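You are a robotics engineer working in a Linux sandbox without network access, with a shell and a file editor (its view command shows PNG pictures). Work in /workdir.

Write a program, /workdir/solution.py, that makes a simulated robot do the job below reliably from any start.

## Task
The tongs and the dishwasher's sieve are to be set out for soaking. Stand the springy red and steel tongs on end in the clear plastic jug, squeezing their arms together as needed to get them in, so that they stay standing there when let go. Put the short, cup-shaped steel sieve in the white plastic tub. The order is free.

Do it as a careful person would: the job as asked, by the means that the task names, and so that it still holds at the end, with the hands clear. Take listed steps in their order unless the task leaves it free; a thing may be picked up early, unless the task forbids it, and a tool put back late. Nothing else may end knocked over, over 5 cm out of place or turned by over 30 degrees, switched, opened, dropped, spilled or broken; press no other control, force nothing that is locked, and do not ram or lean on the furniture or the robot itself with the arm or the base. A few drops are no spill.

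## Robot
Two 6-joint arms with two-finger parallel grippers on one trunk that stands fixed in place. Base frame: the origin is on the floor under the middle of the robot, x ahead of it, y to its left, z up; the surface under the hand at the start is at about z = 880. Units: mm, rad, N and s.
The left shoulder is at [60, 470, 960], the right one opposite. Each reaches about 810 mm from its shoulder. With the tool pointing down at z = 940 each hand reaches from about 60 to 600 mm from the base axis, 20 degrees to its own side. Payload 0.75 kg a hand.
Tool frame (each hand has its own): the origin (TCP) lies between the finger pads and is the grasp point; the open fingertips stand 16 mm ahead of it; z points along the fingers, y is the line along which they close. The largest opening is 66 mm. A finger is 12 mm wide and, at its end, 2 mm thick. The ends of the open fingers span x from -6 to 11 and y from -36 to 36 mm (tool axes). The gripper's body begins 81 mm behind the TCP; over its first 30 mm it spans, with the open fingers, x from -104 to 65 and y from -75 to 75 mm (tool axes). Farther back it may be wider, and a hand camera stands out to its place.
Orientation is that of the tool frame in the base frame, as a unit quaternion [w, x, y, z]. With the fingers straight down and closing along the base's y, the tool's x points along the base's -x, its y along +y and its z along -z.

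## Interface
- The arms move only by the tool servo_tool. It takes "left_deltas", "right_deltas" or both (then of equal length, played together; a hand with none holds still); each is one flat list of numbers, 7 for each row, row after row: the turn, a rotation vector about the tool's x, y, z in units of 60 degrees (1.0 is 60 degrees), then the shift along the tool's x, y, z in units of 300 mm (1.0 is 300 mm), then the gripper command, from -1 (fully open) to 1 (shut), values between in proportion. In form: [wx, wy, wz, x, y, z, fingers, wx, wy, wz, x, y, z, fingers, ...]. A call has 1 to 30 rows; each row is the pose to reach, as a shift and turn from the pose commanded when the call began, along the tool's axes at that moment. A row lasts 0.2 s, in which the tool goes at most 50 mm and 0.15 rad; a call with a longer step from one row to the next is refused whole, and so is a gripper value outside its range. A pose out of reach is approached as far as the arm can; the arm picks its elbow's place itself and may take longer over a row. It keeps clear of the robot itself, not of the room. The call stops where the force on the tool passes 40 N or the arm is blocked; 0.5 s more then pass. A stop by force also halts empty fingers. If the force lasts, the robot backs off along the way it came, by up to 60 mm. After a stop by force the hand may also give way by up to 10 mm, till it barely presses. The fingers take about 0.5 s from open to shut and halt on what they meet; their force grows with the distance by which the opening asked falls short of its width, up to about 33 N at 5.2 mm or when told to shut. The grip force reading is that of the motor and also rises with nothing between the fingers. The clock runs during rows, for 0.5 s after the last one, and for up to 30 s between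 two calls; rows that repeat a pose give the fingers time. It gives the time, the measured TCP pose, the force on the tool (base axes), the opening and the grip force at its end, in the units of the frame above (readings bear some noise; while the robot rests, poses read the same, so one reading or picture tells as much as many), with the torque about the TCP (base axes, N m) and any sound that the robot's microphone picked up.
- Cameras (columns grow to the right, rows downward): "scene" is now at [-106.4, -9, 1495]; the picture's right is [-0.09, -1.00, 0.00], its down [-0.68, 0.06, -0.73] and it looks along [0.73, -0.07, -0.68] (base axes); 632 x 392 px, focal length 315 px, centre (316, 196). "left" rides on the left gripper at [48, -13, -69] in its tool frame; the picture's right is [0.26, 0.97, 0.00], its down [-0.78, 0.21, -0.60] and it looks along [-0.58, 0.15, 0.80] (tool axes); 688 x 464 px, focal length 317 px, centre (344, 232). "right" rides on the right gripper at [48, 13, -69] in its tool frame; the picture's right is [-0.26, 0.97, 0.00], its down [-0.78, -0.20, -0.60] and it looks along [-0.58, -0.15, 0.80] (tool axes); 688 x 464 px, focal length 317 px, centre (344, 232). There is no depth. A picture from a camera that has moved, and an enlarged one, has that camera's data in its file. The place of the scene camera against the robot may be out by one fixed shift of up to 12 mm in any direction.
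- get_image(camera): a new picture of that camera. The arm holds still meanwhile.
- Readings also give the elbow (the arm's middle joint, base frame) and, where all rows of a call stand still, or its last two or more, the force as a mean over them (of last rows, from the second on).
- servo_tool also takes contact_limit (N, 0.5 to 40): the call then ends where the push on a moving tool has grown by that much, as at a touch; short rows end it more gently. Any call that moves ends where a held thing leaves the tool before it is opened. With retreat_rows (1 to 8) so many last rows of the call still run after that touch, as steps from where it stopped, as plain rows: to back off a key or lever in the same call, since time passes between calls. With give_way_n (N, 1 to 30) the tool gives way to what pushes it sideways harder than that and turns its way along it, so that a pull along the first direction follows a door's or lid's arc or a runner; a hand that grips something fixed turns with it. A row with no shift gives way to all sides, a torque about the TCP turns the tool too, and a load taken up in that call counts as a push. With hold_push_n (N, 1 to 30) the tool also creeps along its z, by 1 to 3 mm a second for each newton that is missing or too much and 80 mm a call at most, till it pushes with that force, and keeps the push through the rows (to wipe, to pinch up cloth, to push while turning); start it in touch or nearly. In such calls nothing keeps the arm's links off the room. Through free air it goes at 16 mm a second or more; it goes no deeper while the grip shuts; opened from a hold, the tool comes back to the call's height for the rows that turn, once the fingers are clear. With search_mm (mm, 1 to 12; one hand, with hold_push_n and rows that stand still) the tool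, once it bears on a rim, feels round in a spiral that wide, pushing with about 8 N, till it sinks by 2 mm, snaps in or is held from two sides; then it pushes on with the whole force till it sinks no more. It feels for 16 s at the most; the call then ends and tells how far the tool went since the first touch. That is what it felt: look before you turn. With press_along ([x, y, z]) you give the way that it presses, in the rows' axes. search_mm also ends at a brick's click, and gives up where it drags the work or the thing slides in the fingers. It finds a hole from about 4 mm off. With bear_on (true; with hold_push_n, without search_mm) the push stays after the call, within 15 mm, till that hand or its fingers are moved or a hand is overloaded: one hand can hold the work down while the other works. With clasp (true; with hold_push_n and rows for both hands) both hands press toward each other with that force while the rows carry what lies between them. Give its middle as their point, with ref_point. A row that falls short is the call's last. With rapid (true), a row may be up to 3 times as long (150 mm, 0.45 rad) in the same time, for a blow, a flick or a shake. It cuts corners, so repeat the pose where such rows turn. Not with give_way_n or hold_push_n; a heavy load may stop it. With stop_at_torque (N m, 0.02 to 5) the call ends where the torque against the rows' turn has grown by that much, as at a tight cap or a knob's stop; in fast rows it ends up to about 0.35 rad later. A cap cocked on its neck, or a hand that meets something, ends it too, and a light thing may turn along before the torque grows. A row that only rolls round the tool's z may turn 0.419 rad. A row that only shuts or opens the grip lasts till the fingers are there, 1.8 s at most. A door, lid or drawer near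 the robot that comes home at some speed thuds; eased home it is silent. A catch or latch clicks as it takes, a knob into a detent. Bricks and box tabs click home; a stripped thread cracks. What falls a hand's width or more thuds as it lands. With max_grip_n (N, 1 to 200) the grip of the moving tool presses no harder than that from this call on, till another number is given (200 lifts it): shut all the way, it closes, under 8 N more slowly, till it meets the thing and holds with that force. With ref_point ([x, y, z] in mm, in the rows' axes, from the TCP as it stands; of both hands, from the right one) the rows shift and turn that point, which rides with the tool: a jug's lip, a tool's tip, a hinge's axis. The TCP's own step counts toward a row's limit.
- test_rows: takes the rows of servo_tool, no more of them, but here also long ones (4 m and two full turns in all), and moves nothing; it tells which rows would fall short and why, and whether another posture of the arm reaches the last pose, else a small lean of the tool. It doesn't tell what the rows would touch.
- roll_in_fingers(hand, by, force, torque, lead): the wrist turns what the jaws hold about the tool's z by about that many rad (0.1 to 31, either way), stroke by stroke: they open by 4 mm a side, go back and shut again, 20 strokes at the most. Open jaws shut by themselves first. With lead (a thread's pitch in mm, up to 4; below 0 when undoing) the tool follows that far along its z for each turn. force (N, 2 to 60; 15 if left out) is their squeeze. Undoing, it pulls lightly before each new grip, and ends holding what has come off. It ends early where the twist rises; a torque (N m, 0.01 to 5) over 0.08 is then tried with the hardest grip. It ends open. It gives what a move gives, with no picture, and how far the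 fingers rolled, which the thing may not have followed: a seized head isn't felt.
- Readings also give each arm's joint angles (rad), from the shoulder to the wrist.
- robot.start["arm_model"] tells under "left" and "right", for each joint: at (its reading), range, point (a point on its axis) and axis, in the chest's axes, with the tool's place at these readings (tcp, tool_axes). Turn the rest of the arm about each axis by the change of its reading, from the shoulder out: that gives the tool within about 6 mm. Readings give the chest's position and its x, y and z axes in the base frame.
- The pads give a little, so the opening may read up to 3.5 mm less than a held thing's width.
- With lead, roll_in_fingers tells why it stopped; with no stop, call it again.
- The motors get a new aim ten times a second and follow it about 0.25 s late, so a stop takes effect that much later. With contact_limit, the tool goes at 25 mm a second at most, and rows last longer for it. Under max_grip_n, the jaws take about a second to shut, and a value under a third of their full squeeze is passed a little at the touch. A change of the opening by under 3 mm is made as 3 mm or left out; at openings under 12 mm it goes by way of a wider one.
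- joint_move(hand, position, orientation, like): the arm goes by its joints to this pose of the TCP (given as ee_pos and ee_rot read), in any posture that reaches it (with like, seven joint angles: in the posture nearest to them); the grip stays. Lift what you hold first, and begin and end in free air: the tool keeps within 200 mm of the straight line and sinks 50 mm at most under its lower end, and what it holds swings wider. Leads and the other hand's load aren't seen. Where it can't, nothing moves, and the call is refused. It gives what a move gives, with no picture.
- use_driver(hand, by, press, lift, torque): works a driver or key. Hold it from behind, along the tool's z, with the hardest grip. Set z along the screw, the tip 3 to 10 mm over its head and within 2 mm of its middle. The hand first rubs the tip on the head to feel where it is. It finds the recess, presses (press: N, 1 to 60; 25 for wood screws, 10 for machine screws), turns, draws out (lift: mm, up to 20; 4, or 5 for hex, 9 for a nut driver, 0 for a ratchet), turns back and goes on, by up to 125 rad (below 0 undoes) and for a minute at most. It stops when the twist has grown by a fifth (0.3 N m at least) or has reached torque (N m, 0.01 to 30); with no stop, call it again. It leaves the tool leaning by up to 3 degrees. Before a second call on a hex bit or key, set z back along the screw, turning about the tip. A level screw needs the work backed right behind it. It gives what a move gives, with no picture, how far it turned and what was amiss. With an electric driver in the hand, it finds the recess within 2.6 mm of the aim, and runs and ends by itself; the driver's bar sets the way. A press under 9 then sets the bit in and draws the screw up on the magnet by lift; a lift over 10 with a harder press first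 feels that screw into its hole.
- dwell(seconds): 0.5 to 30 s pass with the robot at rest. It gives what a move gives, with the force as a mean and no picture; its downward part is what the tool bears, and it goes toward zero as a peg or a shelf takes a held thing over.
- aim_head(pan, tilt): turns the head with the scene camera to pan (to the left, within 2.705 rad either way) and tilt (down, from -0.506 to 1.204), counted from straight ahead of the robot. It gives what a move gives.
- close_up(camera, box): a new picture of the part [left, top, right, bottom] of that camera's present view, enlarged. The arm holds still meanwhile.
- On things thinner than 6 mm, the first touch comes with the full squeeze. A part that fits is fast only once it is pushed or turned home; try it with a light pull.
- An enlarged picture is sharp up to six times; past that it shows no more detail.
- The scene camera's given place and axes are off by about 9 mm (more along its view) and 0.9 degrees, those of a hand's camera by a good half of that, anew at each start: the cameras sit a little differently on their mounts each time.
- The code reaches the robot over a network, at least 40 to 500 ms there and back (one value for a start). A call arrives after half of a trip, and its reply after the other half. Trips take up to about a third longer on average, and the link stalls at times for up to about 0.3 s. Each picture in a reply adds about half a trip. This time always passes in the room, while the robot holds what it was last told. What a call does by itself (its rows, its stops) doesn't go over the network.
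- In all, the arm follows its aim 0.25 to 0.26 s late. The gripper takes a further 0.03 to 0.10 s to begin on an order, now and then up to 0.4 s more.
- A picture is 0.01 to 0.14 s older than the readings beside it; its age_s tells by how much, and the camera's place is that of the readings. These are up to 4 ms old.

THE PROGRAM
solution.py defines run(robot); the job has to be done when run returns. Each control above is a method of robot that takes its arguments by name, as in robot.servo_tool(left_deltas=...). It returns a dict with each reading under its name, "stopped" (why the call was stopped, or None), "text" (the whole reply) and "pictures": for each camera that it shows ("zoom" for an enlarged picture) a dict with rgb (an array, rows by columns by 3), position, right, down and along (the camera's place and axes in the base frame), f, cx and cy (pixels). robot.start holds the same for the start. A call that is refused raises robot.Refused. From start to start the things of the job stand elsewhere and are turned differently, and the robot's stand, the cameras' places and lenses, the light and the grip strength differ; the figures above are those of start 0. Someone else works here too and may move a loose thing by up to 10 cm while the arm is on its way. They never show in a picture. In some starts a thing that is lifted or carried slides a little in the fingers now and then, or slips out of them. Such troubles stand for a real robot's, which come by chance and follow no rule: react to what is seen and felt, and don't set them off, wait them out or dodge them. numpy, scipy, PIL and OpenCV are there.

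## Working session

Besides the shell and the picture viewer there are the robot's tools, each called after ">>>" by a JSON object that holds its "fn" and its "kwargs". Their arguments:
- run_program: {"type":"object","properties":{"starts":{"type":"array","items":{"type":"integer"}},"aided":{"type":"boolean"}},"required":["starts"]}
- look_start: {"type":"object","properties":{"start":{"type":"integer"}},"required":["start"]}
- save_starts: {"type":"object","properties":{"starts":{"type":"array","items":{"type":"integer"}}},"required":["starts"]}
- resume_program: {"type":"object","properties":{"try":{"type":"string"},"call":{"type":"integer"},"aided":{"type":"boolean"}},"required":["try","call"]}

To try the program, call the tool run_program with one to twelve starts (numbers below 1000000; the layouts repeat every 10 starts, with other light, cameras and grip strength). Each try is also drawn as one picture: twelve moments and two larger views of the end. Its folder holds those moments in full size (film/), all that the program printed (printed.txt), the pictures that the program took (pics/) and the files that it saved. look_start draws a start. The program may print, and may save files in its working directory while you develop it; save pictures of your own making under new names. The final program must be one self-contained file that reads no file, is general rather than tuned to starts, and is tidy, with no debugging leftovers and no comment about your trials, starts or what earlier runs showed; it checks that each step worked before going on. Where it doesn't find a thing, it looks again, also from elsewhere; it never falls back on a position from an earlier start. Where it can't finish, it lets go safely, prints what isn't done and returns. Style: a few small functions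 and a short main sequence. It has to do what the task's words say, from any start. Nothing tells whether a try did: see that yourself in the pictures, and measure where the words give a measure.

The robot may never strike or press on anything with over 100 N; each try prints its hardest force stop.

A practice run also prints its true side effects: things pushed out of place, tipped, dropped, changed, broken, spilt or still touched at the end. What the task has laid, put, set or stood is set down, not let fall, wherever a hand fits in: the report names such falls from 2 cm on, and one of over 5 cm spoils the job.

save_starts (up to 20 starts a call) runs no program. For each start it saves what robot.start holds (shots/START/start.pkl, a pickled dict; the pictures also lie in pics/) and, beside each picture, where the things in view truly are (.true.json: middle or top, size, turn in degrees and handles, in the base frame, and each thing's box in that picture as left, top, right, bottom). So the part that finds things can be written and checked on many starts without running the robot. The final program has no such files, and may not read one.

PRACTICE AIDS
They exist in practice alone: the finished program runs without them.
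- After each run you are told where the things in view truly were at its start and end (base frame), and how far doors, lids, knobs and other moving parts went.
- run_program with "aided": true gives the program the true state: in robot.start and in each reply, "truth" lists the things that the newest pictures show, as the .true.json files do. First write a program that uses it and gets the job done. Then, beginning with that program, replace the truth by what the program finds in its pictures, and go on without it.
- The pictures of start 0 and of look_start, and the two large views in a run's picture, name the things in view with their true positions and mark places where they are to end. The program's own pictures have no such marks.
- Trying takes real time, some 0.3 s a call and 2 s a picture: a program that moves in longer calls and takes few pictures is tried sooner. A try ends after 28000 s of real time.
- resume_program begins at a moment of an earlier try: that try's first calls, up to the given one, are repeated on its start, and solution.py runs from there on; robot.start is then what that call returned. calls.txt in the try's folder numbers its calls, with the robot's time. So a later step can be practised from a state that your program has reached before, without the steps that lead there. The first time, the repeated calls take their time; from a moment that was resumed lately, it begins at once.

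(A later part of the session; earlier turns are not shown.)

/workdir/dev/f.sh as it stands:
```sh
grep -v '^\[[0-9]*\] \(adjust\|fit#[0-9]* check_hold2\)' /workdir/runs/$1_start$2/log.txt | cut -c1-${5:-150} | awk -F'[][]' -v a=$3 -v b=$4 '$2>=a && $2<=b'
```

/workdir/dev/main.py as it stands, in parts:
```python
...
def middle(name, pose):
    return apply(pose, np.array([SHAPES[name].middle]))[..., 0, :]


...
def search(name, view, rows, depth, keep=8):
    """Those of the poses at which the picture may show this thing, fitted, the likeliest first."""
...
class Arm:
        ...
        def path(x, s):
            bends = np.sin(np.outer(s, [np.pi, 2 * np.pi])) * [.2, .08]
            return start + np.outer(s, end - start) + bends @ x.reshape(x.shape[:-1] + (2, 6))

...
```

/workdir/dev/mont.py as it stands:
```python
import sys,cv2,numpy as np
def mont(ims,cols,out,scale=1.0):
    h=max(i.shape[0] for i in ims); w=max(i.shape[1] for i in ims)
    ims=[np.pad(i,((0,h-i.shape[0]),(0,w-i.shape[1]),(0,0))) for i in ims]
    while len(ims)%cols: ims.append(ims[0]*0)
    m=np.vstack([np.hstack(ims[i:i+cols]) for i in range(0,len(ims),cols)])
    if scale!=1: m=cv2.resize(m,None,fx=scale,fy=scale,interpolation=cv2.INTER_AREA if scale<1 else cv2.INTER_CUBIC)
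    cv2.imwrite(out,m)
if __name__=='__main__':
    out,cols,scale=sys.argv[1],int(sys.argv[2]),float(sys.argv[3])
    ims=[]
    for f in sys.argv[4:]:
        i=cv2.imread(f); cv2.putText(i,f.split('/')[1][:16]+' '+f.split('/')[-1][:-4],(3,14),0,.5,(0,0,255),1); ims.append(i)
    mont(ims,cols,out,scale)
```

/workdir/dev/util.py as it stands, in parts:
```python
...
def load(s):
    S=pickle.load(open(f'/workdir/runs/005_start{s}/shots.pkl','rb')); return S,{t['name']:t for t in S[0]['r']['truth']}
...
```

>>> {"fn": "run_program", "kwargs": {"starts": [50,51,52,53,54,55,57,58], "aided": true}}

```text
start 50: the program ran to its end; ended at 451 s after 206 calls; force stops 0; side effects: sieve was dropped, not set down; tank sieve was let fall 10 cm into its place; picture: runs/014_start50/film.png
truly, at the start (base frame, mm): serving tongs middle [336.0, 150.0, 877.0], turned -90.0 degrees; dosing jug middle [654.0, 56.0, 938.0], turned -144.0 degrees; tank sieve middle [441.0, 100.0, 912.0], turned 70.0 degrees; food tub middle [719.0, 227.0, 900.0], turned 177.0 degrees; tongs' arm middle [370.0, 150.0, 876.0], turned to -0.0 degrees (shut 0.0, open 15.0); fork drawer middle [396.0, -557.0, 737.0], slid to 0.0 (shut 0.0, open 368.0)
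truly, at the end (base frame, mm): serving tongs middle [671.0, 98.0, 989.0], turned -63.0 degrees; dosing jug middle [654.0, 56.0, 938.0], turned -144.0 degrees; tank sieve middle [695.0, 203.0, 916.0], turned 122.0 degrees; food tub middle [718.0, 224.0, 900.0], turned 177.0 degrees; fork drawer middle [396.0, -557.0, 737.0], slid to 0.0 (shut 0.0, open 368.0)
truly, parts that move: tongs' arm turns from 0 (shut) to 15 (open) degrees: -0 at the start, -0 to 15 on the way, -0 at the end; fork drawer slides from 0 (shut) to 368 (open) mm: 0 at the start, 0 to 0 on the way, 0 at the end; spray gun turns from -35 (shut) to 35 (open) degrees: 0 at the start, 0 to 0 on the way, 0 at the end; swivel spout turns from -50 (shut) to 4 (open) degrees: 0 at the start, 0 to 0 on the way, 0 at the end; spout valve turns from 0 (shut) to 90 (open) degrees: 90 at the start, 90 to 90 on the way, 90 at the end; spray hose turns from -40 (shut) to 40 (open) degrees: 0 at the start, 0 to 0 on the way, 0 at the end
the sieve slipped out
the tongs: no longer seen at the same place
the tongs slipped out
the tongs: no longer seen at the same place

start 51: the program ran to its end; ended at 332 s after 169 calls; force stops 0; side effects: none; picture: runs/014_start51/film.png
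truly, at the start (base frame, mm): serving tongs middle [377.0, 37.0, 877.0], turned -95.0 degrees; dosing jug middle [543.0, -50.0, 938.0], turned -176.0 degrees; tank sieve middle [500.0, 91.0, 912.0], turned -107.0 degrees; food tub middle [704.0, 128.0, 900.0], turned 8.0 degrees; tongs' arm middle [411.0, 35.0, 876.0], turned to -0.0 degrees (shut 0.0, open 15.0)
truly, at the end (base frame, mm): serving tongs middle [563.0, -18.0, 989.0], turned -71.0 degrees; dosing jug middle [543.0, -51.0, 938.0], turned -176.0 degrees; tank sieve middle [700.0, 128.0, 916.0], turned -54.0 degrees; food tub middle [704.0, 128.0, 900.0], turned 8.0 degrees; spray gun trigger middle [745.0, 427.0, 1181.0], turned to -0.0 degrees (shut 0.0, open 7.0); spray gun middle [745.0, 397.0, 1162.0], turned to 0.0 degrees (shut -35.0, open 35.0); swivel spout middle [746.0, 480.0, 1167.0], turned to 0.0 degrees (shut -50.0, open 4.0)
truly, parts that move: tongs' arm turns from 0 (shut) to 15 (open) degrees: -0 at the start, -0 to 15 on the way, 0 at the end; spray gun turns from -35 (shut) to 35 (open) degrees: 0 at the start, 0 to 0 on the way, 0 at the end; swivel spout turns from -50 (shut) to 4 (open) degrees: 0 at the start, 0 to 0 on the way, 0 at the end; spout valve turns from 0 (shut) to 90 (open) degrees: 90 at the start, 90 to 90 on the way, 90 at the end; spray hose turns from -40 (shut) to 40 (open) degrees: 0 at the start, 0 to 0 on the way, 0 at the end; spray gun trigger turns from 0 (shut) to 7 (open) degrees: -0 at the start, -0 to -0 on the way, -0 at the end; cold tap head turns from 0 (shut) to 90 (open) degrees: 0 at the start, 0 to 0 on the way, 0 at the end
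the sieve slipped out
the hand camera does not find the sieve where expected
the tongs slipped out

start 52: the program ran to its end; ended at 279 s after 190 calls; force stops 0; side effects: none; picture: runs/014_start52/film.png
truly, at the start (base frame, mm): serving tongs middle [339.0, 171.0, 877.0], turned -91.0 degrees; dosing jug middle [503.0, 65.0, 938.0], turned 65.0 degrees; tank sieve middle [513.0, 223.0, 912.0], turned -2.0 degrees; food tub middle [713.0, 181.0, 900.0], turned -1.0 degrees; tongs' arm middle [373.0, 171.0, 876.0], turned to -0.0 degrees (shut 0.0, open 15.0); fork drawer middle [396.0, -557.0, 737.0], slid to 0.0 (shut 0.0, open 368.0)
truly, at the end (base frame, mm): serving tongs middle [416.0, 117.0, 1030.0], turned -48.0 degrees; dosing jug middle [459.0, 86.0, 938.0], turned 64.0 degrees; tank sieve middle [707.0, 179.0, 916.0], turned -29.0 degrees; food tub middle [713.0, 181.0, 900.0], turned -1.0 degrees; tongs' arm middle [397.0, 100.0, 1030.0], turned to 3.7 degrees (shut 0.0, open 15.0); spray gun middle [745.0, 497.0, 1162.0], turned to 0.0 degrees (shut -35.0, open 35.0); fork drawer middle [396.0, -557.0, 737.0], slid to 0.0 (shut 0.0, open 368.0); spray gun trigger middle [745.0, 527.0, 1181.0], turned to -0.0 degrees (shut 0.0, open 7.0)
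truly, parts that move: tongs' arm turns from 0 (shut) to 15 (open) degrees: -0 at the start, -0 to 15 on the way, 3.7 at the end; fork drawer slides from 0 (shut) to 368 (open) mm: 0 at the start, 0 to 0 on the way, 0 at the end; spray gun turns from -35 (shut) to 35 (open) degrees: 0 at the start, 0 to 0 on the way, 0 at the end; spout valve turns from 0 (shut) to 90 (open) degrees: 90 at the start, 90 to 90 on the way, 90 at the end; hot tap head turns from 0 (shut) to 90 (open) degrees: 0 at the start, 0 to 0 on the way, 0 at the end; spray hose turns from -40 (shut) to 40 (open) degrees: 0 at the start, 0 to 0 on the way, 0 at the end; spray gun trigger turns from 0 (shut) to 7 (open) degrees: -0 at the start, -0 to -0 on the way, -0 at the end; cold tap head turns from 0 (shut) to 90 (open) degrees: 0 at the start, 0 to 0 on the way, 0 at the end
the sieve slipped out
the tongs slipped out
the arm has no way to bring the tongs into the jug
the arm has no way to bring the tongs into the jug
the arm has no way to bring the tongs into the jug
the arm has no way to bring the tongs into the jug
the arm has no way to bring the tongs into the jug
the arm has no way to bring the tongs into the jug
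the arm has no way to bring the tongs into the jug
Not done: the tongs into the jug

start 53: the program ran to its end; ended at 264 s after 156 calls; force stops 0; side effects: none; picture: runs/014_start53/film.png
truly, at the start (base frame, mm): serving tongs middle [336.0, 50.0, 877.0], turned -90.0 degrees; dosing jug middle [592.0, -48.0, 938.0], turned 12.0 degrees; tank sieve middle [431.0, 55.0, 912.0], turned -88.0 degrees; food tub middle [705.0, 110.0, 900.0], turned -2.0 degrees; tongs' arm middle [370.0, 50.0, 876.0], turned to -0.0 degrees (shut 0.0, open 15.0)
truly, at the end (base frame, mm): serving tongs middle [574.0, -25.0, 988.0], turned -74.0 degrees; dosing jug middle [590.0, -49.0, 938.0], turned 14.0 degrees; tank sieve middle [697.0, 110.0, 916.0], turned -66.0 degrees; food tub middle [705.0, 110.0, 900.0], turned -2.0 degrees; spray gun trigger middle [745.0, 427.0, 1181.0], turned to -0.0 degrees (shut 0.0, open 7.0); spray gun middle [745.0, 397.0, 1162.0], turned to 0.0 degrees (shut -35.0, open 35.0); swivel spout middle [746.0, 480.0, 1167.0], turned to 0.0 degrees (shut -50.0, open 4.0)
truly, parts that move: tongs' arm turns from 0 (shut) to 15 (open) degrees: -0 at the start, -0 to 15 on the way, 1.5 at the end; spray gun turns from -35 (shut) to 35 (open) degrees: 0 at the start, 0 to 0 on the way, 0 at the end; swivel spout turns from -50 (shut) to 4 (open) degrees: 0 at the start, 0 to 0 on the way, 0 at the end; spray hose turns from -40 (shut) to 40 (open) degrees: 0 at the start, 0 to 0 on the way, 0 at the end; spray gun trigger turns from 0 (shut) to 7 (open) degrees: -0 at the start, -0 to -0 on the way, -0 at the end; cold tap head turns from 0 (shut) to 90 (open) degrees: 0 at the start, 0 to 0 on the way,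 0 at the end
the hand camera does not find the sieve where expected
the sieve slipped out
the tongs slipped out

start 54: the program ran to its end; ended at 271 s after 159 calls; force stops 0; side effects: none; picture: runs/014_start54/film.png
truly, at the start (base frame, mm): serving tongs middle [336.0, 100.0, 877.0], turned -90.0 degrees; dosing jug middle [451.0, 48.0, 938.0], turned 174.0 degrees; tank sieve middle [477.0, 196.0, 912.0], turned -89.0 degrees; food tub middle [648.0, 115.0, 900.0], turned 114.0 degrees; tongs' arm middle [370.0, 100.0, 876.0], turned to -0.0 degrees (shut 0.0, open 15.0)
truly, at the end (base frame, mm): serving tongs middle [378.0, 77.0, 904.0], turned -119.0 degrees; dosing jug middle [452.0, 8.0, 938.0], turned 177.0 degrees; tank sieve middle [637.0, 117.0, 916.0], turned -51.0 degrees; food tub middle [648.0, 115.0, 900.0], turned 114.0 degrees; spray gun middle [745.0, 447.0, 1162.0], turned to 0.0 degrees (shut -35.0, open 35.0); spray gun trigger middle [745.0, 477.0, 1181.0], turned to -0.0 degrees (shut 0.0, open 7.0)
truly, parts that move: tongs' arm turns from 0 (shut) to 15 (open) degrees: -0 at the start, -0 to 15 on the way, 0.2 at the end; spray gun turns from -35 (shut) to 35 (open) degrees: 0 at the start, 0 to 0 on the way, 0 at the end; swivel spout turns from -50 (shut) to 4 (open) degrees: 0 at the start, 0 to 0 on the way, 0 at the end; cold tap head turns from 0 (shut) to 90 (open) degrees: 0 at the start, 0 to 0 on the way, 0 at the end; spray gun trigger turns from 0 (shut) to 7 (open) degrees: -0 at the start, -0 to -0 on the way, -0 at the end
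the sieve slipped out
the tongs slipped out
the arm has no way to bring the tongs into the jug
the arm has no way to bring the tongs into the jug
the arm has no way to bring the tongs into the jug
the arm has no way to bring the tongs into the jug
the arm has no way to bring the tongs into the jug
the arm has no way to bring the tongs into the jug
the arm has no way to bring the tongs into the jug
Not done: the tongs into the jug

start 55: the program ran to its end; ended at 291 s after 162 calls; force stops 0; side effects: none; picture: runs/014_start55/film.png
truly, at the start (base frame, mm): serving tongs middle [336.0, 150.0, 877.0], turned -90.0 degrees; dosing jug middle [462.0, 79.0, 938.0], turned 94.0 degrees; tank sieve middle [512.0, 243.0, 912.0], turned -32.0 degrees; food tub middle [713.0, 138.0, 900.0], turned 78.0 degrees; tongs' arm middle [370.0, 150.0, 876.0], turned to -0.0 degrees (shut 0.0, open 15.0); fork drawer middle [396.0, -557.0, 737.0], slid to 0.0 (shut 0.0, open 368.0)
truly, at the end (base frame, mm): serving tongs middle [446.0, 80.0, 989.0], turned -63.0 degrees; dosing jug middle [470.0, 79.0, 938.0], turned 96.0 degrees; tank sieve middle [707.0, 141.0, 916.0], turned -33.0 degrees; food tub middle [713.0, 138.0, 900.0], turned 78.0 degrees; tongs' arm middle [476.0, 96.0, 989.0], turned to -0.0 degrees (shut 0.0, open 15.0); spray gun middle [745.0, 497.0, 1162.0], turned to 0.0 degrees (shut -35.0, open 35.0); fork drawer middle [396.0, -557.0, 737.0], slid to 0.0 (shut 0.0, open 368.0); spray gun trigger middle [745.0, 527.0, 1181.0], turned to -0.0 degrees (shut 0.0, open 7.0)
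truly, parts that move: tongs' arm turns from 0 (shut) to 15 (open) degrees: -0 at the start, -0 to 15 on the way, -0 at the end; fork drawer slides from 0 (shut) to 368 (open) mm: 0 at the start, 0 to 0 on the way, 0 at the end; spray gun turns from -35 (shut) to 35 (open) degrees: 0 at the start, 0 to 0 on the way, 0 at the end; spray gun trigger turns from 0 (shut) to 7 (open) degrees: -0 at the start, -0 to -0 on the way, -0 at the end; swivel spout turns from -50 (shut) to 4 (open) degrees: 0 at the start, 0 to 0 on the way, 0 at the end
the sieve slipped out
the tongs slipped out

start 57: the program ran to its end; ended at 83 s after 44 calls; force stops 0; side effects: none; picture: runs/014_start57/film.png
truly, at the start (base frame, mm): serving tongs middle [404.0, 198.0, 877.0], turned -92.0 degrees; dosing jug middle [539.0, 58.0, 938.0], turned 170.0 degrees; tank sieve middle [511.0, 215.0, 912.0], turned 64.0 degrees; food tub middle [719.0, 186.0, 900.0], turned 178.0 degrees; tongs' arm middle [438.0, 198.0, 876.0], turned to -0.0 degrees (shut 0.0, open 15.0); fork drawer middle [396.0, -557.0, 737.0], slid to 0.0 (shut 0.0, open 368.0)
truly, at the end (base frame, mm): serving tongs middle [404.0, 198.0, 877.0], turned -92.0 degrees; dosing jug middle [539.0, 58.0, 938.0], turned 170.0 degrees; tank sieve middle [511.0, 215.0, 912.0], turned 64.0 degrees; food tub middle [719.0, 186.0, 900.0], turned 178.0 degrees; tongs' arm middle [438.0, 198.0, 876.0], turned to -0.0 degrees (shut 0.0, open 15.0); spray gun middle [745.0, 497.0, 1162.0], turned to 0.0 degrees (shut -35.0, open 35.0); spray gun trigger middle [745.0, 527.0, 1181.0], turned to -0.0 degrees (shut 0.0, open 7.0); fork drawer middle [396.0, -557.0, 737.0], slid to 0.0 (shut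 0.0, open 368.0)
truly, parts that move: tongs' arm turns from 0 (shut) to 15 (open) degrees: -0 at the start, -0 to -0 on the way, -0 at the end; fork drawer slides from 0 (shut) to 368 (open) mm: 0 at the start, 0 to 0 on the way, 0 at the end; spray gun turns from -35 (shut) to 35 (open) degrees: 0 at the start, 0 to 0 on the way, 0 at the end; spray hose turns from -40 (shut) to 40 (open) degrees: 0 at the start, 0 to 0 on the way, 0 at the end; spray gun trigger turns from 0 (shut) to 7 (open) degrees: -0 at the start, -0 to -0 on the way, -0 at the end
no sight of the tub
no sight of the tub
no sight of the tub
Not done: the sieve into the tub
Not done: the tongs into the jug

start 58: the program ran to its end; ended at 362 s after 200 calls; force stops 0; side effects: none; picture: runs/014_start58/film.png
truly, at the start (base frame, mm): serving tongs middle [336.0, 50.0, 877.0], turned -90.0 degrees; dosing jug middle [650.0, -43.0, 938.0], turned 32.0 degrees; tank sieve middle [448.0, 42.0, 912.0], turned 177.0 degrees; food tub middle [719.0, 134.0, 900.0], turned 0.0 degrees; tongs' arm middle [370.0, 50.0, 876.0], turned to -0.0 degrees (shut 0.0, open 15.0)
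truly, at the end (base frame, mm): serving tongs middle [633.0, -24.0, 989.0], turned -62.0 degrees; dosing jug middle [650.0, -43.0, 938.0], turned 32.0 degrees; tank sieve middle [708.0, 139.0, 916.0], turned -178.0 degrees; food tub middle [719.0, 134.0, 900.0], turned 0.0 degrees; spray gun trigger middle [745.0, 427.0, 1181.0], turned to -0.0 degrees (shut 0.0, open 7.0); spray gun middle [745.0, 397.0, 1162.0], turned to 0.0 degrees (shut -35.0, open 35.0)
truly, parts that move: tongs' arm turns from 0 (shut) to 15 (open) degrees: -0 at the start, -0 to 15 on the way, 0.9 at the end; spray gun trigger turns from 0 (shut) to 7 (open) degrees: -0 at the start, -0 to -0 on the way, -0 at the end; spray gun turns from -35 (shut) to 35 (open) degrees: 0 at the start, 0 to 0 on the way, 0 at the end; swivel spout turns from -50 (shut) to 4 (open) degrees: 0 at the start, 0 to 0 on the way, 0 at the end; hot tap head turns from 0 (shut) to 90 (open) degrees: 0 at the start, 0 to 0 on the way, 0 at the end; cold tap head turns from 0 (shut) to 90 (open) degrees: 0 at the start, 0 to 0 on the way, 0 at the end
the hand camera does not find the sieve where expected
the sieve slipped out
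the tongs slipped out
```

```bash
cd /workdir; sh dev/f.sh 014 57 0 40 160 | head -30; ls runs/014_start57/o* | head -14; python3 dev/mont.py dev/a.png 2 1 $(ls runs/014_start57/o* | sed -n '1,4p') $(ls runs/014_start57/pics/*.png runs/014_start57/pics/*.jpg 2>/dev/null| sed -n '1,2p'); ls runs/014_start57/pics | head -30
```

```text
[0]    truth serving tongs [404.0, 198.0, 877.0] -92.0 1 [867.0, 886.0]
[0]    truth dosing jug [539.0, 58.0, 938.0] 170.0 0 [868.0, 1008.0]
[0]    truth tank sieve [511.0, 215.0, 912.0] 64.0 0 [868.0, 957.0]
[0]    truth food tub [719.0, 186.0, 900.0] 178.0 0 [868.0, 933.0]
[4] travel calls 3-3 miss [2.  1.1 0.5] 0.4deg at [ 302.   431.1 1150.5] w 66.0 gf 0.0 F [11.8, -2.4, 9.0]
[4] fit#1 confirm_sieve q=0.90 moved [-17.8  -5.7  14.9] at [523.8 220.  880.4]
[4] fit#2 confirm_sieve q=0.92 moved [-22.8  -7.2  18.5] at [521.7 219.4 882.1]
[4] fit#3 confirm_sieve q=0.61 moved [ 16.8   6.4 -16.2] at [516.  217.4 830.3]
[4] fit#4 confirm_tub q=0.56 moved [ 3.3  0.4 -1.8] at [726.7 192.1 887.3]
[4] fit#5 confirm_tub q=0.43 moved [-1.9 -0.9 -0.7] at [ 702.  -116.7  863.7]
[4] fit#6 confirm_tub q=0.56 moved [ 2.9 -0.6 -2. ] at [ 534.1 -111.7  870.2]
[14] travel calls 12-12 miss [ 32.9  -1.3 -67.5] 0.8deg at [ 432.9  228.7 1162.5] w 66.0 gf 0.1 F [1.3, -0.8, -5.7]
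[22] travel calls 14-14 miss [-60.9  91.6 -64.1] 2.4deg at [ 339.1  131.6 1165.9] w 66.0 gf 0.0 F [4.0, -3.6, 9.4]
[28] travel calls 16-16 miss [-44.3   9.6 -23.9] 24.4deg at [ 255.7  439.6 1126.1] w 66.0 gf 0.0 F [13.0, -3.0, 5.7]
[28] fit#7 confirm_sieve q=0.91 moved [-1.9 -0.6  1.5] at [519.8 218.8 883.5]
[28] fit#8 confirm_tub q=0.55 moved [ 2.3  0.2 -1.1] at [726.7 192.1 887.3]
[28] fit#9 confirm_tub q=0.41 moved [-4.1 -1.6 -0.4] at [ 697.1 -116.7  865.6]
[28] fit#10 confirm_tub q=0.43 moved [ 5.  -1.6 -4.9] at [491.7 188.  859.3]
[39] travel calls 22-23 miss [-14.7   7.7 -30. ] 1.7deg at [ 385.3  237.7 1200. ] w 66.0 gf 0.0 F [-13.3, 8.1, -13.2]
runs/014_start57/o01_confirm_sieve.jpg
runs/014_start57/o02_confirm_sieve.jpg
runs/014_start57/o03_confirm_sieve.jpg
runs/014_start57/o04_confirm_tub.jpg
runs/014_start57/o05_confirm_tub.jpg
runs/014_start57/o06_confirm_tub.jpg
runs/014_start57/o07_confirm_sieve.jpg
runs/014_start57/o08_confirm_tub.jpg
runs/014_start57/o09_confirm_tub.jpg
runs/014_start57/o10_confirm_tub.jpg
runs/014_start57/o11_confirm_sieve.jpg
runs/014_start57/o12_confirm_tub.jpg
runs/014_start57/o13_confirm_tub.jpg
runs/014_start57/o14_confirm_tub.jpg
000_left.json
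000_left.png
000_right.json
000_right.png
000_scene.json
000_scene.png
002_scene.json
002_scene.png
004_zoom.json
004_zoom.png
005_zoom.json
005_zoom.png
006_zoom.json
006_zoom.png
007_zoom.json
007_zoom.png
008_zoom.json
008_zoom.png
009_zoom.json
009_zoom.png
011_zoom.json
011_zoom.png
012_zoom.json
012_zoom.png
015_left.json
015_left.png
018_left.json
018_left.png
021_zoom.json
021_zoom.png
```

View /workdir/dev/a.png

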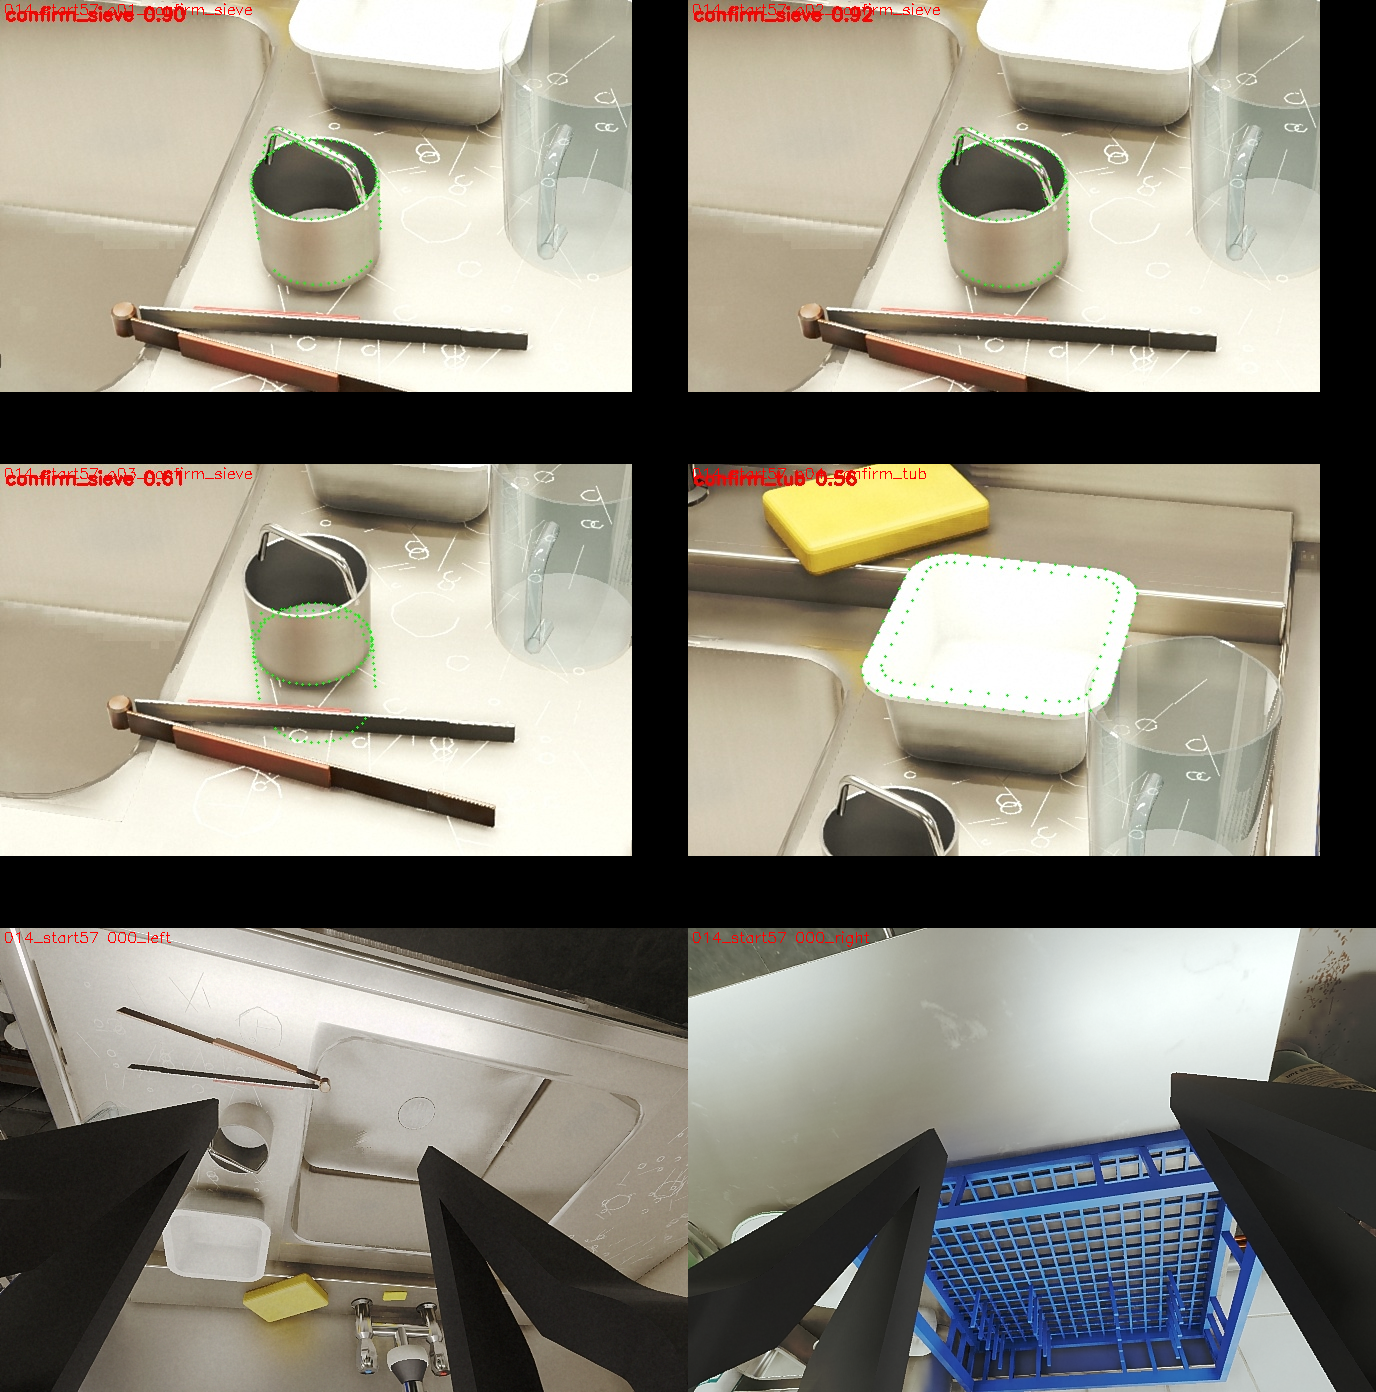

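>>> {"fn": "save_starts", "kwargs": {"starts": [200,201,202,203,204,205,206,207,208,209,210,211,212,213,214,215,216,217,218,219]}}

```text
shots/200: start.pkl, pics/000_scene.true.json, pics/000_right.true.json, pics/000_left.true.json
shots/201: start.pkl, pics/000_scene.true.json, pics/000_right.true.json, pics/000_left.true.json
shots/202: start.pkl, pics/000_scene.true.json, pics/000_right.true.json, pics/000_left.true.json
shots/203: start.pkl, pics/000_scene.true.json, pics/000_right.true.json, pics/000_left.true.json
shots/204: start.pkl, pics/000_scene.true.json, pics/000_right.true.json, pics/000_left.true.json
shots/205: start.pkl, pics/000_scene.true.json, pics/000_right.true.json, pics/000_left.true.json
shots/206: start.pkl, pics/000_scene.true.json, pics/000_right.true.json, pics/000_left.true.json
shots/207: start.pkl, pics/000_scene.true.json, pics/000_right.true.json, pics/000_left.true.json
shots/208: start.pkl, pics/000_scene.true.json, pics/000_right.true.json, pics/000_left.true.json
shots/209: start.pkl, pics/000_scene.true.json, pics/000_right.true.json, pics/000_left.true.json
shots/210: start.pkl, pics/000_scene.true.json, pics/000_right.true.json, pics/000_left.true.json
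shots/211: start.pkl, pics/000_scene.true.json, pics/000_right.true.json, pics/000_left.true.json
shots/212: start.pkl, pics/000_scene.true.json, pics/000_right.true.json, pics/000_left.true.json
shots/213: start.pkl, pics/000_scene.true.json, pics/000_right.true.json, pics/000_left.true.json
shots/214: start.pkl, pics/000_scene.true.json, pics/000_right.true.json, pics/000_left.true.json
shots/215: start.pkl, pics/000_scene.true.json, pics/000_right.true.json, pics/000_left.true.json
shots/216: start.pkl, pics/000_scene.true.json, pics/000_right.true.json, pics/000_left.true.json
shots/217: start.pkl, pics/000_scene.true.json, pics/000_right.true.json, pics/000_left.true.json
shots/218: start.pkl, pics/000_scene.true.json, pics/000_right.true.json, pics/000_left.true.json
shots/219: start.pkl, pics/000_scene.true.json, pics/000_right.true.json, pics/000_left.true.json
```

```bash
cd /workdir; ls shots | tr '\n' ' '; ls shots/200 shots/200/pics; cat dev/qs.py
```

```text
0 1 10 11 12 13 14 15 16 17 18 19 2 200 201 202 203 204 205 206 207 208 209 210 211 212 213 214 215 216 217 218 219 3 4 5 6 7 8 9 shots/200:
pics
start.pkl

shots/200/pics:
000_left.json
000_left.png
000_left.true.json
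000_right.json
000_right.png
000_right.true.json
000_scene.json
000_scene.png
000_scene.true.json
import sys,glob,pickle,numpy as np,collections
sys.path.insert(0,'/workdir/dev'); import main as M
FULL={'tongs':'serving tongs','jug':'dosing jug','sieve':'tank sieve','tub':'food tub'}
R=collections.defaultdict(list)
for run in sys.argv[1:]:
  for d in sorted(glob.glob(f'/workdir/runs/{run}_start*')):
    for v in pickle.load(open(d+'/views.pkl','rb')):
        tag,q=v['tag'].split()
        if tag.startswith('confirm_'):
            n=tag[8:]; c=np.array(v['T'][FULL[n]]['centre']); m=M.middle(n,v['pose']); ray=m-v['camera'][:3,3]; ray/=np.linalg.norm(ray)
            e=m-c; lat=np.linalg.norm(e-ray*(e@ray))
            R[n,lat<(45 if n=='jug' else 35)].append((float(q),d[-2:],v['n'],round(v['pose'][2,3])))
for k in sorted(R):
    L=sorted(R[k],reverse=not k[1]); print(k,len(L),'median',np.median([l[0] for l in L]),' '.join(f"{q}({s}#{n},z{z})" for q,s,n,z in L[:14]))
```

```bash
cd /workdir; cat > dev/expo.py <<'E'
import glob,cv2,numpy as np,re
rows={}
for f in glob.glob('/workdir/shots/*/pics/000_scene.png')+glob.glob('/workdir/runs/*/pics/000_scene.png'):
    s=int(re.search(r'(\d+)/pics',f)[1])
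    if s in rows: continue
    out=[]
    for cam in ('scene','left'):
        im=cv2.imread(f.replace('scene',cam)).astype(np.float32); g=im.mean(2)
        noise=np.median(abs(g-cv2.medianBlur(g,3))[g>np.median(g)]); sharp=np.percentile(abs(cv2.Laplacian(cv2.GaussianBlur(g,(0,0),.5),-1)),99)/np.percentile(abs(cv2.Laplacian(cv2.GaussianBlur(g,(0,0),2),-1)),99)
        b=im[g>np.median(g)].mean(0)
        out+=[np.percentile(g,50),np.percentile(g,90),(im.min(2)>=250).mean()*100,noise,sharp,b[2]/b[0]]
    rows[s]=out
A=np.array(list(rows.values())); S=np.array(list(rows)); print(len(S))
for i,n in enumerate([c+' '+k for c in ('scene','left') for k in ('p50','p90','sat%','noise','sharp','r/b')]):
    o=np.argsort(A[:,i]); print(f'{n:12s}',' '.join(f'{S[j]}:{A[j,i]:.3g}' for j in o[:5]),'| med %.3g |'%np.median(A[:,i]),' '.join(f'{S[j]}:{A[j,i]:.3g}' for j in o[-7:]))
E
python3 dev/expo.py; python3 dev/qs.py 010 011 012 014
```

```text
88
scene p50    212:98.7 33:101 55:102 16:103 44:106 | med 133 | 47:156 2:157 20:157 24:161 53:162 30:174 57:182
scene p90    216:163 31:163 44:164 3:164 212:165 | med 195 | 1:214 52:215 2:215 53:228 47:232 30:233 57:253
scene sat%   3:0 5:0 210:0 217:0 201:0 | med 0.0434 | 58:0.148 54:0.153 24:0.205 213:0.268 47:0.326 30:2.62 57:11.3
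scene noise  201:0.333 101:0.333 108:0.333 52:0.333 43:0.333 | med 0.667 | 31:1 38:1 25:1 207:1.33 6:1.33 200:1.33 208:1.33
scene sharp  217:7.95 44:8.38 42:8.41 209:8.46 201:8.51 | med 13.4 | 213:18.2 102:18.4 20:18.5 202:18.5 211:18.5 19:18.8 40:19.3
scene r/b    12:0.936 4:0.985 108:0.997 35:1 101:1.01 | med 1.07 | 55:1.14 11:1.15 107:1.16 16:1.16 216:1.19 23:1.23 207:1.24
left p50     11:101 100:102 105:105 43:105 205:107 | med 133 | 219:160 34:162 53:162 218:162 32:164 5:164 108:166
left p90     100:170 51:181 38:181 6:182 212:182 | med 204 | 219:229 53:231 4:232 7:237 28:239 17:242 10:245
left sat%    212:0 217:0 213:0 11:0 2:0 | med 0.731 | 4:4.85 219:5.39 25:5.5 7:5.97 28:6.41 17:6.95 10:8.05
left noise   212:0.333 11:0.333 9:0.333 213:0.333 210:0.333 | med 0.333 | 21:1 15:1 105:1 57:1 43:1 13:1.33 41:1.33
left sharp   16:3.8 108:3.83 102:3.93 24:3.97 218:4.05 | med 7.13 | 37:13.3 49:13.4 17:13.4 106:13.4 8:14 13:14.5 41:14.9
left r/b     108:0.958 24:0.986 31:1.03 29:1.03 211:1.03 | med 1.09 | 20:1.15 15:1.15 0:1.15 22:1.16 216:1.16 11:1.19 21:1.19
('jug', np.False_) 240 median 0.41 0.59(30#9,z829) 0.57(45#9,z825) 0.56(47#8,z841) 0.56(34#8,z860) 0.55(40#9,z844) 0.54(40#118,z869) 0.54(40#8,z846) 0.53(54#88,z867) 0.53(54#18,z867) 0.53(44#100,z867) 0.53(37#8,z858) 0.53(24#9,z856) 0.52(44#121,z868) 0.52(44#120,z867)
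('jug', np.True_) 396 median 0.77 -0.06(24#15,z868) 0.05(54#15,z869) 0.1(44#77,z868) 0.14(44#156,z867) 0.18(44#118,z868) 0.19(58#130,z867) 0.2(58#136,z867) 0.26(51#131,z867) 0.3(28#92,z868) 0.3(53#9,z860) 0.34(58#98,z869) 0.35(58#18,z869) 0.37(53#25,z866) 0.38(38#82,z867)
('sieve', np.False_) 91 median 0.47 0.71(45#2,z833) 0.68(35#3,z842) 0.67(33#3,z828) 0.66(41#2,z856) 0.66(21#2,z859) 0.64(55#3,z849) 0.64(47#3,z824) 0.64(35#2,z853) 0.64(24#252,z868) 0.63(37#3,z817) 0.63(24#274,z869) 0.63(24#203,z867) 0.62(52#2,z856) 0.62(35#3,z851)
('sieve', np.True_) 200 median 0.86 0.18(52#26,z866) 0.39(24#238,z869) 0.41(53#3,z855) 0.44(43#3,z847) 0.47(29#3,z858) 0.48(51#3,z892) 0.49(39#74,z875) 0.49(40#3,z861) 0.49(52#67,z877) 0.49(54#70,z875) 0.52(44#3,z846) 0.53(44#3,z846) 0.56(48#2,z828) 0.56(51#31,z870)
('tongs', np.False_) 180 median 0.65 0.8(44#231,z867) 0.79(54#104,z868) 0.79(54#100,z868) 0.79(44#12,z867) 0.78(54#112,z868) 0.78(44#204,z867) 0.77(54#108,z868) 0.77(54#96,z868) 0.77(44#234,z868) 0.77(34#97,z867) 0.76(54#116,z869) 0.76(54#11,z858) 0.76(44#11,z891) 0.75(54#90,z869)
('tongs', np.True_) 224 median 0.9 0.19(48#77,z868) 0.23(55#103,z1108) 0.24(47#85,z1105) 0.27(37#73,z1107) 0.3(35#260,z1106) 0.31(27#75,z1106) 0.34(29#93,z1113) 0.36(43#99,z1107) 0.36(58#153,z1103) 0.37(24#246,z1107) 0.37(46#84,z1107) 0.37(51#133,z1101) 0.38(33#79,z1106) 0.38(36#66,z1103)
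('tub', np.False_) 38 median 0.455 0.58(45#6,z877) 0.56(57#6,z870) 0.55(40#5,z892) 0.53(55#6,z861) 0.53(45#5,z873) 0.51(37#5,z865) 0.5(39#6,z865) 0.5(33#6,z880) 0.5(27#6,z860) 0.49(44#5,z869) 0.48(52#5,z866) 0.48(43#6,z860) 0.48(35#6,z871) 0.47(35#6,z877)
('tub', np.True_) 295 median 0.91 0.35(34#6,z868) 0.45(32#5,z881) 0.49(32#6,z879) 0.49(42#6,z873) 0.51(31#5,z866) 0.52(53#5,z845) 0.53(54#5,z871) 0.54(21#5,z863) 0.54(50#5,z860) 0.54(51#5,z884) 0.54(54#6,z893) 0.55(40#6,z848) 0.55(48#5,z888) 0.55(49#6,z878)
```

>>> {"fn": "save_starts", "kwargs": {"starts": [220,221,222,223,224,225,226,227,228,229,230,231,232,233,234,235,236,237,238,239]}}

```text
shots/220: start.pkl, pics/000_scene.true.json, pics/000_right.true.json, pics/000_left.true.json
shots/221: start.pkl, pics/000_scene.true.json, pics/000_right.true.json, pics/000_left.true.json
shots/222: start.pkl, pics/000_scene.true.json, pics/000_right.true.json, pics/000_left.true.json
shots/223: start.pkl, pics/000_scene.true.json, pics/000_right.true.json, pics/000_left.true.json
shots/224: start.pkl, pics/000_scene.true.json, pics/000_right.true.json, pics/000_left.true.json
shots/225: start.pkl, pics/000_scene.true.json, pics/000_right.true.json, pics/000_left.true.json
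shots/226: start.pkl, pics/000_scene.true.json, pics/000_right.true.json, pics/000_left.true.json
shots/227: start.pkl, pics/000_scene.true.json, pics/000_right.true.json, pics/000_left.true.json
shots/228: start.pkl, pics/000_scene.true.json, pics/000_right.true.json, pics/000_left.true.json
shots/229: start.pkl, pics/000_scene.true.json, pics/000_right.true.json, pics/000_left.true.json
shots/230: start.pkl, pics/000_scene.true.json, pics/000_right.true.json, pics/000_left.true.json
shots/231: start.pkl, pics/000_scene.true.json, pics/000_right.true.json, pics/000_left.true.json
shots/232: start.pkl, pics/000_scene.true.json, pics/000_right.true.json, pics/000_left.true.json
shots/233: start.pkl, pics/000_scene.true.json, pics/000_right.true.json, pics/000_left.true.json
shots/234: start.pkl, pics/000_scene.true.json, pics/000_right.true.json, pics/000_left.true.json
shots/235: start.pkl, pics/000_scene.true.json, pics/000_right.true.json, pics/000_left.true.json
shots/236: start.pkl, pics/000_scene.true.json, pics/000_right.true.json, pics/000_left.true.json
shots/237: start.pkl, pics/000_scene.true.json, pics/000_right.true.json, pics/000_left.true.json
shots/238: start.pkl, pics/000_scene.true.json, pics/000_right.true.json, pics/000_left.true.json
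shots/239: start.pkl, pics/000_scene.true.json, pics/000_right.true.json, pics/000_left.true.json
```

>>> {"fn": "save_starts", "kwargs": {"starts": [240,241,242,243,244,245,246,247,248,249,250,251,252,253,254,255,256,257,258,259]}}

```text
shots/240: start.pkl, pics/000_scene.true.json, pics/000_right.true.json, pics/000_left.true.json
shots/241: start.pkl, pics/000_scene.true.json, pics/000_right.true.json, pics/000_left.true.json
shots/242: start.pkl, pics/000_scene.true.json, pics/000_right.true.json, pics/000_left.true.json
shots/243: start.pkl, pics/000_scene.true.json, pics/000_right.true.json, pics/000_left.true.json
shots/244: start.pkl, pics/000_scene.true.json, pics/000_right.true.json, pics/000_left.true.json
shots/245: start.pkl, pics/000_scene.true.json, pics/000_right.true.json, pics/000_left.true.json
shots/246: start.pkl, pics/000_scene.true.json, pics/000_right.true.json, pics/000_left.true.json
shots/247: start.pkl, pics/000_scene.true.json, pics/000_right.true.json, pics/000_left.true.json
shots/248: start.pkl, pics/000_scene.true.json, pics/000_right.true.json, pics/000_left.true.json
shots/249: start.pkl, pics/000_scene.true.json, pics/000_right.true.json, pics/000_left.true.json
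shots/250: start.pkl, pics/000_scene.true.json, pics/000_right.true.json, pics/000_left.true.json
shots/251: start.pkl, pics/000_scene.true.json, pics/000_right.true.json, pics/000_left.true.json
shots/252: start.pkl, pics/000_scene.true.json, pics/000_right.true.json, pics/000_left.true.json
shots/253: start.pkl, pics/000_scene.true.json, pics/000_right.true.json, pics/000_left.true.json
shots/254: start.pkl, pics/000_scene.true.json, pics/000_right.true.json, pics/000_left.true.json
shots/255: start.pkl, pics/000_scene.true.json, pics/000_right.true.json, pics/000_left.true.json
shots/256: start.pkl, pics/000_scene.true.json, pics/000_right.true.json, pics/000_left.true.json
shots/257: start.pkl, pics/000_scene.true.json, pics/000_right.true.json, pics/000_left.true.json
shots/258: start.pkl, pics/000_scene.true.json, pics/000_right.true.json, pics/000_left.true.json
shots/259: start.pkl, pics/000_scene.true.json, pics/000_right.true.json, pics/000_left.true.json
```

>>> {"fn": "save_starts", "kwargs": {"starts": [260,261,262,263,264,265,266,267,268,269,270,271,272,273,274,275,276,277,278,279]}}

```text
shots/260: start.pkl, pics/000_scene.true.json, pics/000_right.true.json, pics/000_left.true.json
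shots/261: start.pkl, pics/000_scene.true.json, pics/000_right.true.json, pics/000_left.true.json
shots/262: start.pkl, pics/000_scene.true.json, pics/000_right.true.json, pics/000_left.true.json
shots/263: start.pkl, pics/000_scene.true.json, pics/000_right.true.json, pics/000_left.true.json
shots/264: start.pkl, pics/000_scene.true.json, pics/000_right.true.json, pics/000_left.true.json
shots/265: start.pkl, pics/000_scene.true.json, pics/000_right.true.json, pics/000_left.true.json
shots/266: start.pkl, pics/000_scene.true.json, pics/000_right.true.json, pics/000_left.true.json
shots/267: start.pkl, pics/000_scene.true.json, pics/000_right.true.json, pics/000_left.true.json
shots/268: start.pkl, pics/000_scene.true.json, pics/000_right.true.json, pics/000_left.true.json
shots/269: start.pkl, pics/000_scene.true.json, pics/000_right.true.json, pics/000_left.true.json
shots/270: start.pkl, pics/000_scene.true.json, pics/000_right.true.json, pics/000_left.true.json
shots/271: start.pkl, pics/000_scene.true.json, pics/000_right.true.json, pics/000_left.true.json
shots/272: start.pkl, pics/000_scene.true.json, pics/000_right.true.json, pics/000_left.true.json
shots/273: start.pkl, pics/000_scene.true.json, pics/000_right.true.json, pics/000_left.true.json
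shots/274: start.pkl, pics/000_scene.true.json, pics/000_right.true.json, pics/000_left.true.json
shots/275: start.pkl, pics/000_scene.true.json, pics/000_right.true.json, pics/000_left.true.json
shots/276: start.pkl, pics/000_scene.true.json, pics/000_right.true.json, pics/000_left.true.json
shots/277: start.pkl, pics/000_scene.true.json, pics/000_right.true.json, pics/000_left.true.json
shots/278: start.pkl, pics/000_scene.true.json, pics/000_right.true.json, pics/000_left.true.json
shots/279: start.pkl, pics/000_scene.true.json, pics/000_right.true.json, pics/000_left.true.json
```

>>> {"fn": "save_starts", "kwargs": {"starts": [280,281,282,283,284,285,286,287,288,289,290,291,292,293,294,295,296,297,298,299]}}

```text
shots/280: start.pkl, pics/000_scene.true.json, pics/000_right.true.json, pics/000_left.true.json
shots/281: start.pkl, pics/000_scene.true.json, pics/000_right.true.json, pics/000_left.true.json
shots/282: start.pkl, pics/000_scene.true.json, pics/000_right.true.json, pics/000_left.true.json
shots/283: start.pkl, pics/000_scene.true.json, pics/000_right.true.json, pics/000_left.true.json
shots/284: start.pkl, pics/000_scene.true.json, pics/000_right.true.json, pics/000_left.true.json
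shots/285: start.pkl, pics/000_scene.true.json, pics/000_right.true.json, pics/000_left.true.json
shots/286: start.pkl, pics/000_scene.true.json, pics/000_right.true.json, pics/000_left.true.json
shots/287: start.pkl, pics/000_scene.true.json, pics/000_right.true.json, pics/000_left.true.json
shots/288: start.pkl, pics/000_scene.true.json, pics/000_right.true.json, pics/000_left.true.json
shots/289: start.pkl, pics/000_scene.true.json, pics/000_right.true.json, pics/000_left.true.json
shots/290: start.pkl, pics/000_scene.true.json, pics/000_right.true.json, pics/000_left.true.json
shots/291: start.pkl, pics/000_scene.true.json, pics/000_right.true.json, pics/000_left.true.json
shots/292: start.pkl, pics/000_scene.true.json, pics/000_right.true.json, pics/000_left.true.json
shots/293: start.pkl, pics/000_scene.true.json, pics/000_right.true.json, pics/000_left.true.json
shots/294: start.pkl, pics/000_scene.true.json, pics/000_right.true.json, pics/000_left.true.json
shots/295: start.pkl, pics/000_scene.true.json, pics/000_right.true.json, pics/000_left.true.json
shots/296: start.pkl, pics/000_scene.true.json, pics/000_right.true.json, pics/000_left.true.json
shots/297: start.pkl, pics/000_scene.true.json, pics/000_right.true.json, pics/000_left.true.json
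shots/298: start.pkl, pics/000_scene.true.json, pics/000_right.true.json, pics/000_left.true.json
shots/299: start.pkl, pics/000_scene.true.json, pics/000_right.true.json, pics/000_left.true.json
```

>>> {"fn": "save_starts", "kwargs": {"starts": [300,301,302,303,304,305,306,307,308,309,310,311,312,313,314,315,316,317,318,319]}}

```text
shots/300: start.pkl, pics/000_scene.true.json, pics/000_right.true.json, pics/000_left.true.json
shots/301: start.pkl, pics/000_scene.true.json, pics/000_right.true.json, pics/000_left.true.json
shots/302: start.pkl, pics/000_scene.true.json, pics/000_right.true.json, pics/000_left.true.json
shots/303: start.pkl, pics/000_scene.true.json, pics/000_right.true.json, pics/000_left.true.json
shots/304: start.pkl, pics/000_scene.true.json, pics/000_right.true.json, pics/000_left.true.json
shots/305: start.pkl, pics/000_scene.true.json, pics/000_right.true.json, pics/000_left.true.json
shots/306: start.pkl, pics/000_scene.true.json, pics/000_right.true.json, pics/000_left.true.json
shots/307: start.pkl, pics/000_scene.true.json, pics/000_right.true.json, pics/000_left.true.json
shots/308: start.pkl, pics/000_scene.true.json, pics/000_right.true.json, pics/000_left.true.json
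shots/309: start.pkl, pics/000_scene.true.json, pics/000_right.true.json, pics/000_left.true.json
shots/310: start.pkl, pics/000_scene.true.json, pics/000_right.true.json, pics/000_left.true.json
shots/311: start.pkl, pics/000_scene.true.json, pics/000_right.true.json, pics/000_left.true.json
shots/312: start.pkl, pics/000_scene.true.json, pics/000_right.true.json, pics/000_left.true.json
shots/313: start.pkl, pics/000_scene.true.json, pics/000_right.true.json, pics/000_left.true.json
shots/314: start.pkl, pics/000_scene.true.json, pics/000_right.true.json, pics/000_left.true.json
shots/315: start.pkl, pics/000_scene.true.json, pics/000_right.true.json, pics/000_left.true.json
shots/316: start.pkl, pics/000_scene.true.json, pics/000_right.true.json, pics/000_left.true.json
shots/317: start.pkl, pics/000_scene.true.json, pics/000_right.true.json, pics/000_left.true.json
shots/318: start.pkl, pics/000_scene.true.json, pics/000_right.true.json, pics/000_left.true.json
shots/319: start.pkl, pics/000_scene.true.json, pics/000_right.true.json, pics/000_left.true.json
```

```bash
cd /workdir; python3 dev/expo.py; cat > dev/t_tub.py <<'E'
import sys,glob,pickle,numpy as np,cv2
sys.path.insert(0,'/workdir/dev'); import main as M
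D=[]
for run in ('010','011','012','014'):
  for d in sorted(glob.glob(f'/workdir/runs/{run}_start*')):
    for v in pickle.load(open(d+'/views.pkl','rb'))[:14]:
        tag,q=v['tag'].split()
        if tag=='confirm_tub':
            c=np.array(v['T']['food tub']['centre']); m=M.middle('tub',v['pose']); ray=m-v['camera'][:3,3]; ray/=np.linalg.norm(ray)
            e=m-c; v['lat']=np.linalg.norm(e-ray*(e@ray)); v['q']=float(q); v['s']=d[-7:]; D.append(v)
pickle.dump(D,open('/workdir/dev/tubs.pkl','wb')); print(len(D))
E
python3 dev/t_tub.py
```

```text
188
scene p50    266:93 284:93.3 293:93.3 212:98.7 33:101 | med 131 | 282:160 24:161 53:162 318:165 303:170 30:174 57:182
scene p90    284:156 315:156 293:159 266:159 304:160 | med 192 | 282:221 53:228 303:230 47:232 30:233 318:237 57:253
scene sat%   3:0 256:0 274:0 251:0 261:0 | med 0.0291 | 243:0.243 249:0.244 213:0.268 47:0.326 318:0.327 30:2.62 57:11.3
scene noise  245:0.333 251:0.333 283:0.333 272:0.333 201:0.333 | med 0.667 | 107:1 49:1 207:1.33 208:1.33 200:1.33 6:1.33 306:1.33
scene sharp  217:7.95 242:7.98 256:8.1 297:8.24 292:8.31 | med 12.3 | 226:18.5 202:18.5 211:18.5 19:18.8 240:18.9 259:19 40:19.3
scene r/b    296:0.898 12:0.936 274:0.971 306:0.975 280:0.976 | med 1.07 | 273:1.17 283:1.18 216:1.19 305:1.21 23:1.23 316:1.24 207:1.24
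left p50     11:101 100:102 105:105 43:105 205:107 | med 131 | 53:162 218:162 32:164 5:164 254:165 108:166 279:167
left p90     100:170 269:173 291:178 263:180 51:181 | med 203 | 7:237 28:239 277:240 250:240 17:242 10:245 254:246
left sat%    274:0 243:0 227:0 212:0 265:0 | med 0.434 | 254:5.76 7:5.97 28:6.41 250:6.72 17:6.95 277:7.26 10:8.05
left noise   316:0 273:0 298:0.333 248:0.333 261:0.333 | med 0.333 | 247:1 309:1 21:1 43:1 13:1.33 235:1.33 41:1.33
left sharp   16:3.8 108:3.83 316:3.86 102:3.93 223:3.97 | med 7.41 | 8:14 240:14.5 13:14.5 272:14.8 297:14.8 245:14.8 41:14.9
left r/b     108:0.958 24:0.986 291:0.989 302:0.992 284:0.994 | med 1.08 | 229:1.18 244:1.19 296:1.19 11:1.19 21:1.19 305:1.2 247:1.22
146
```

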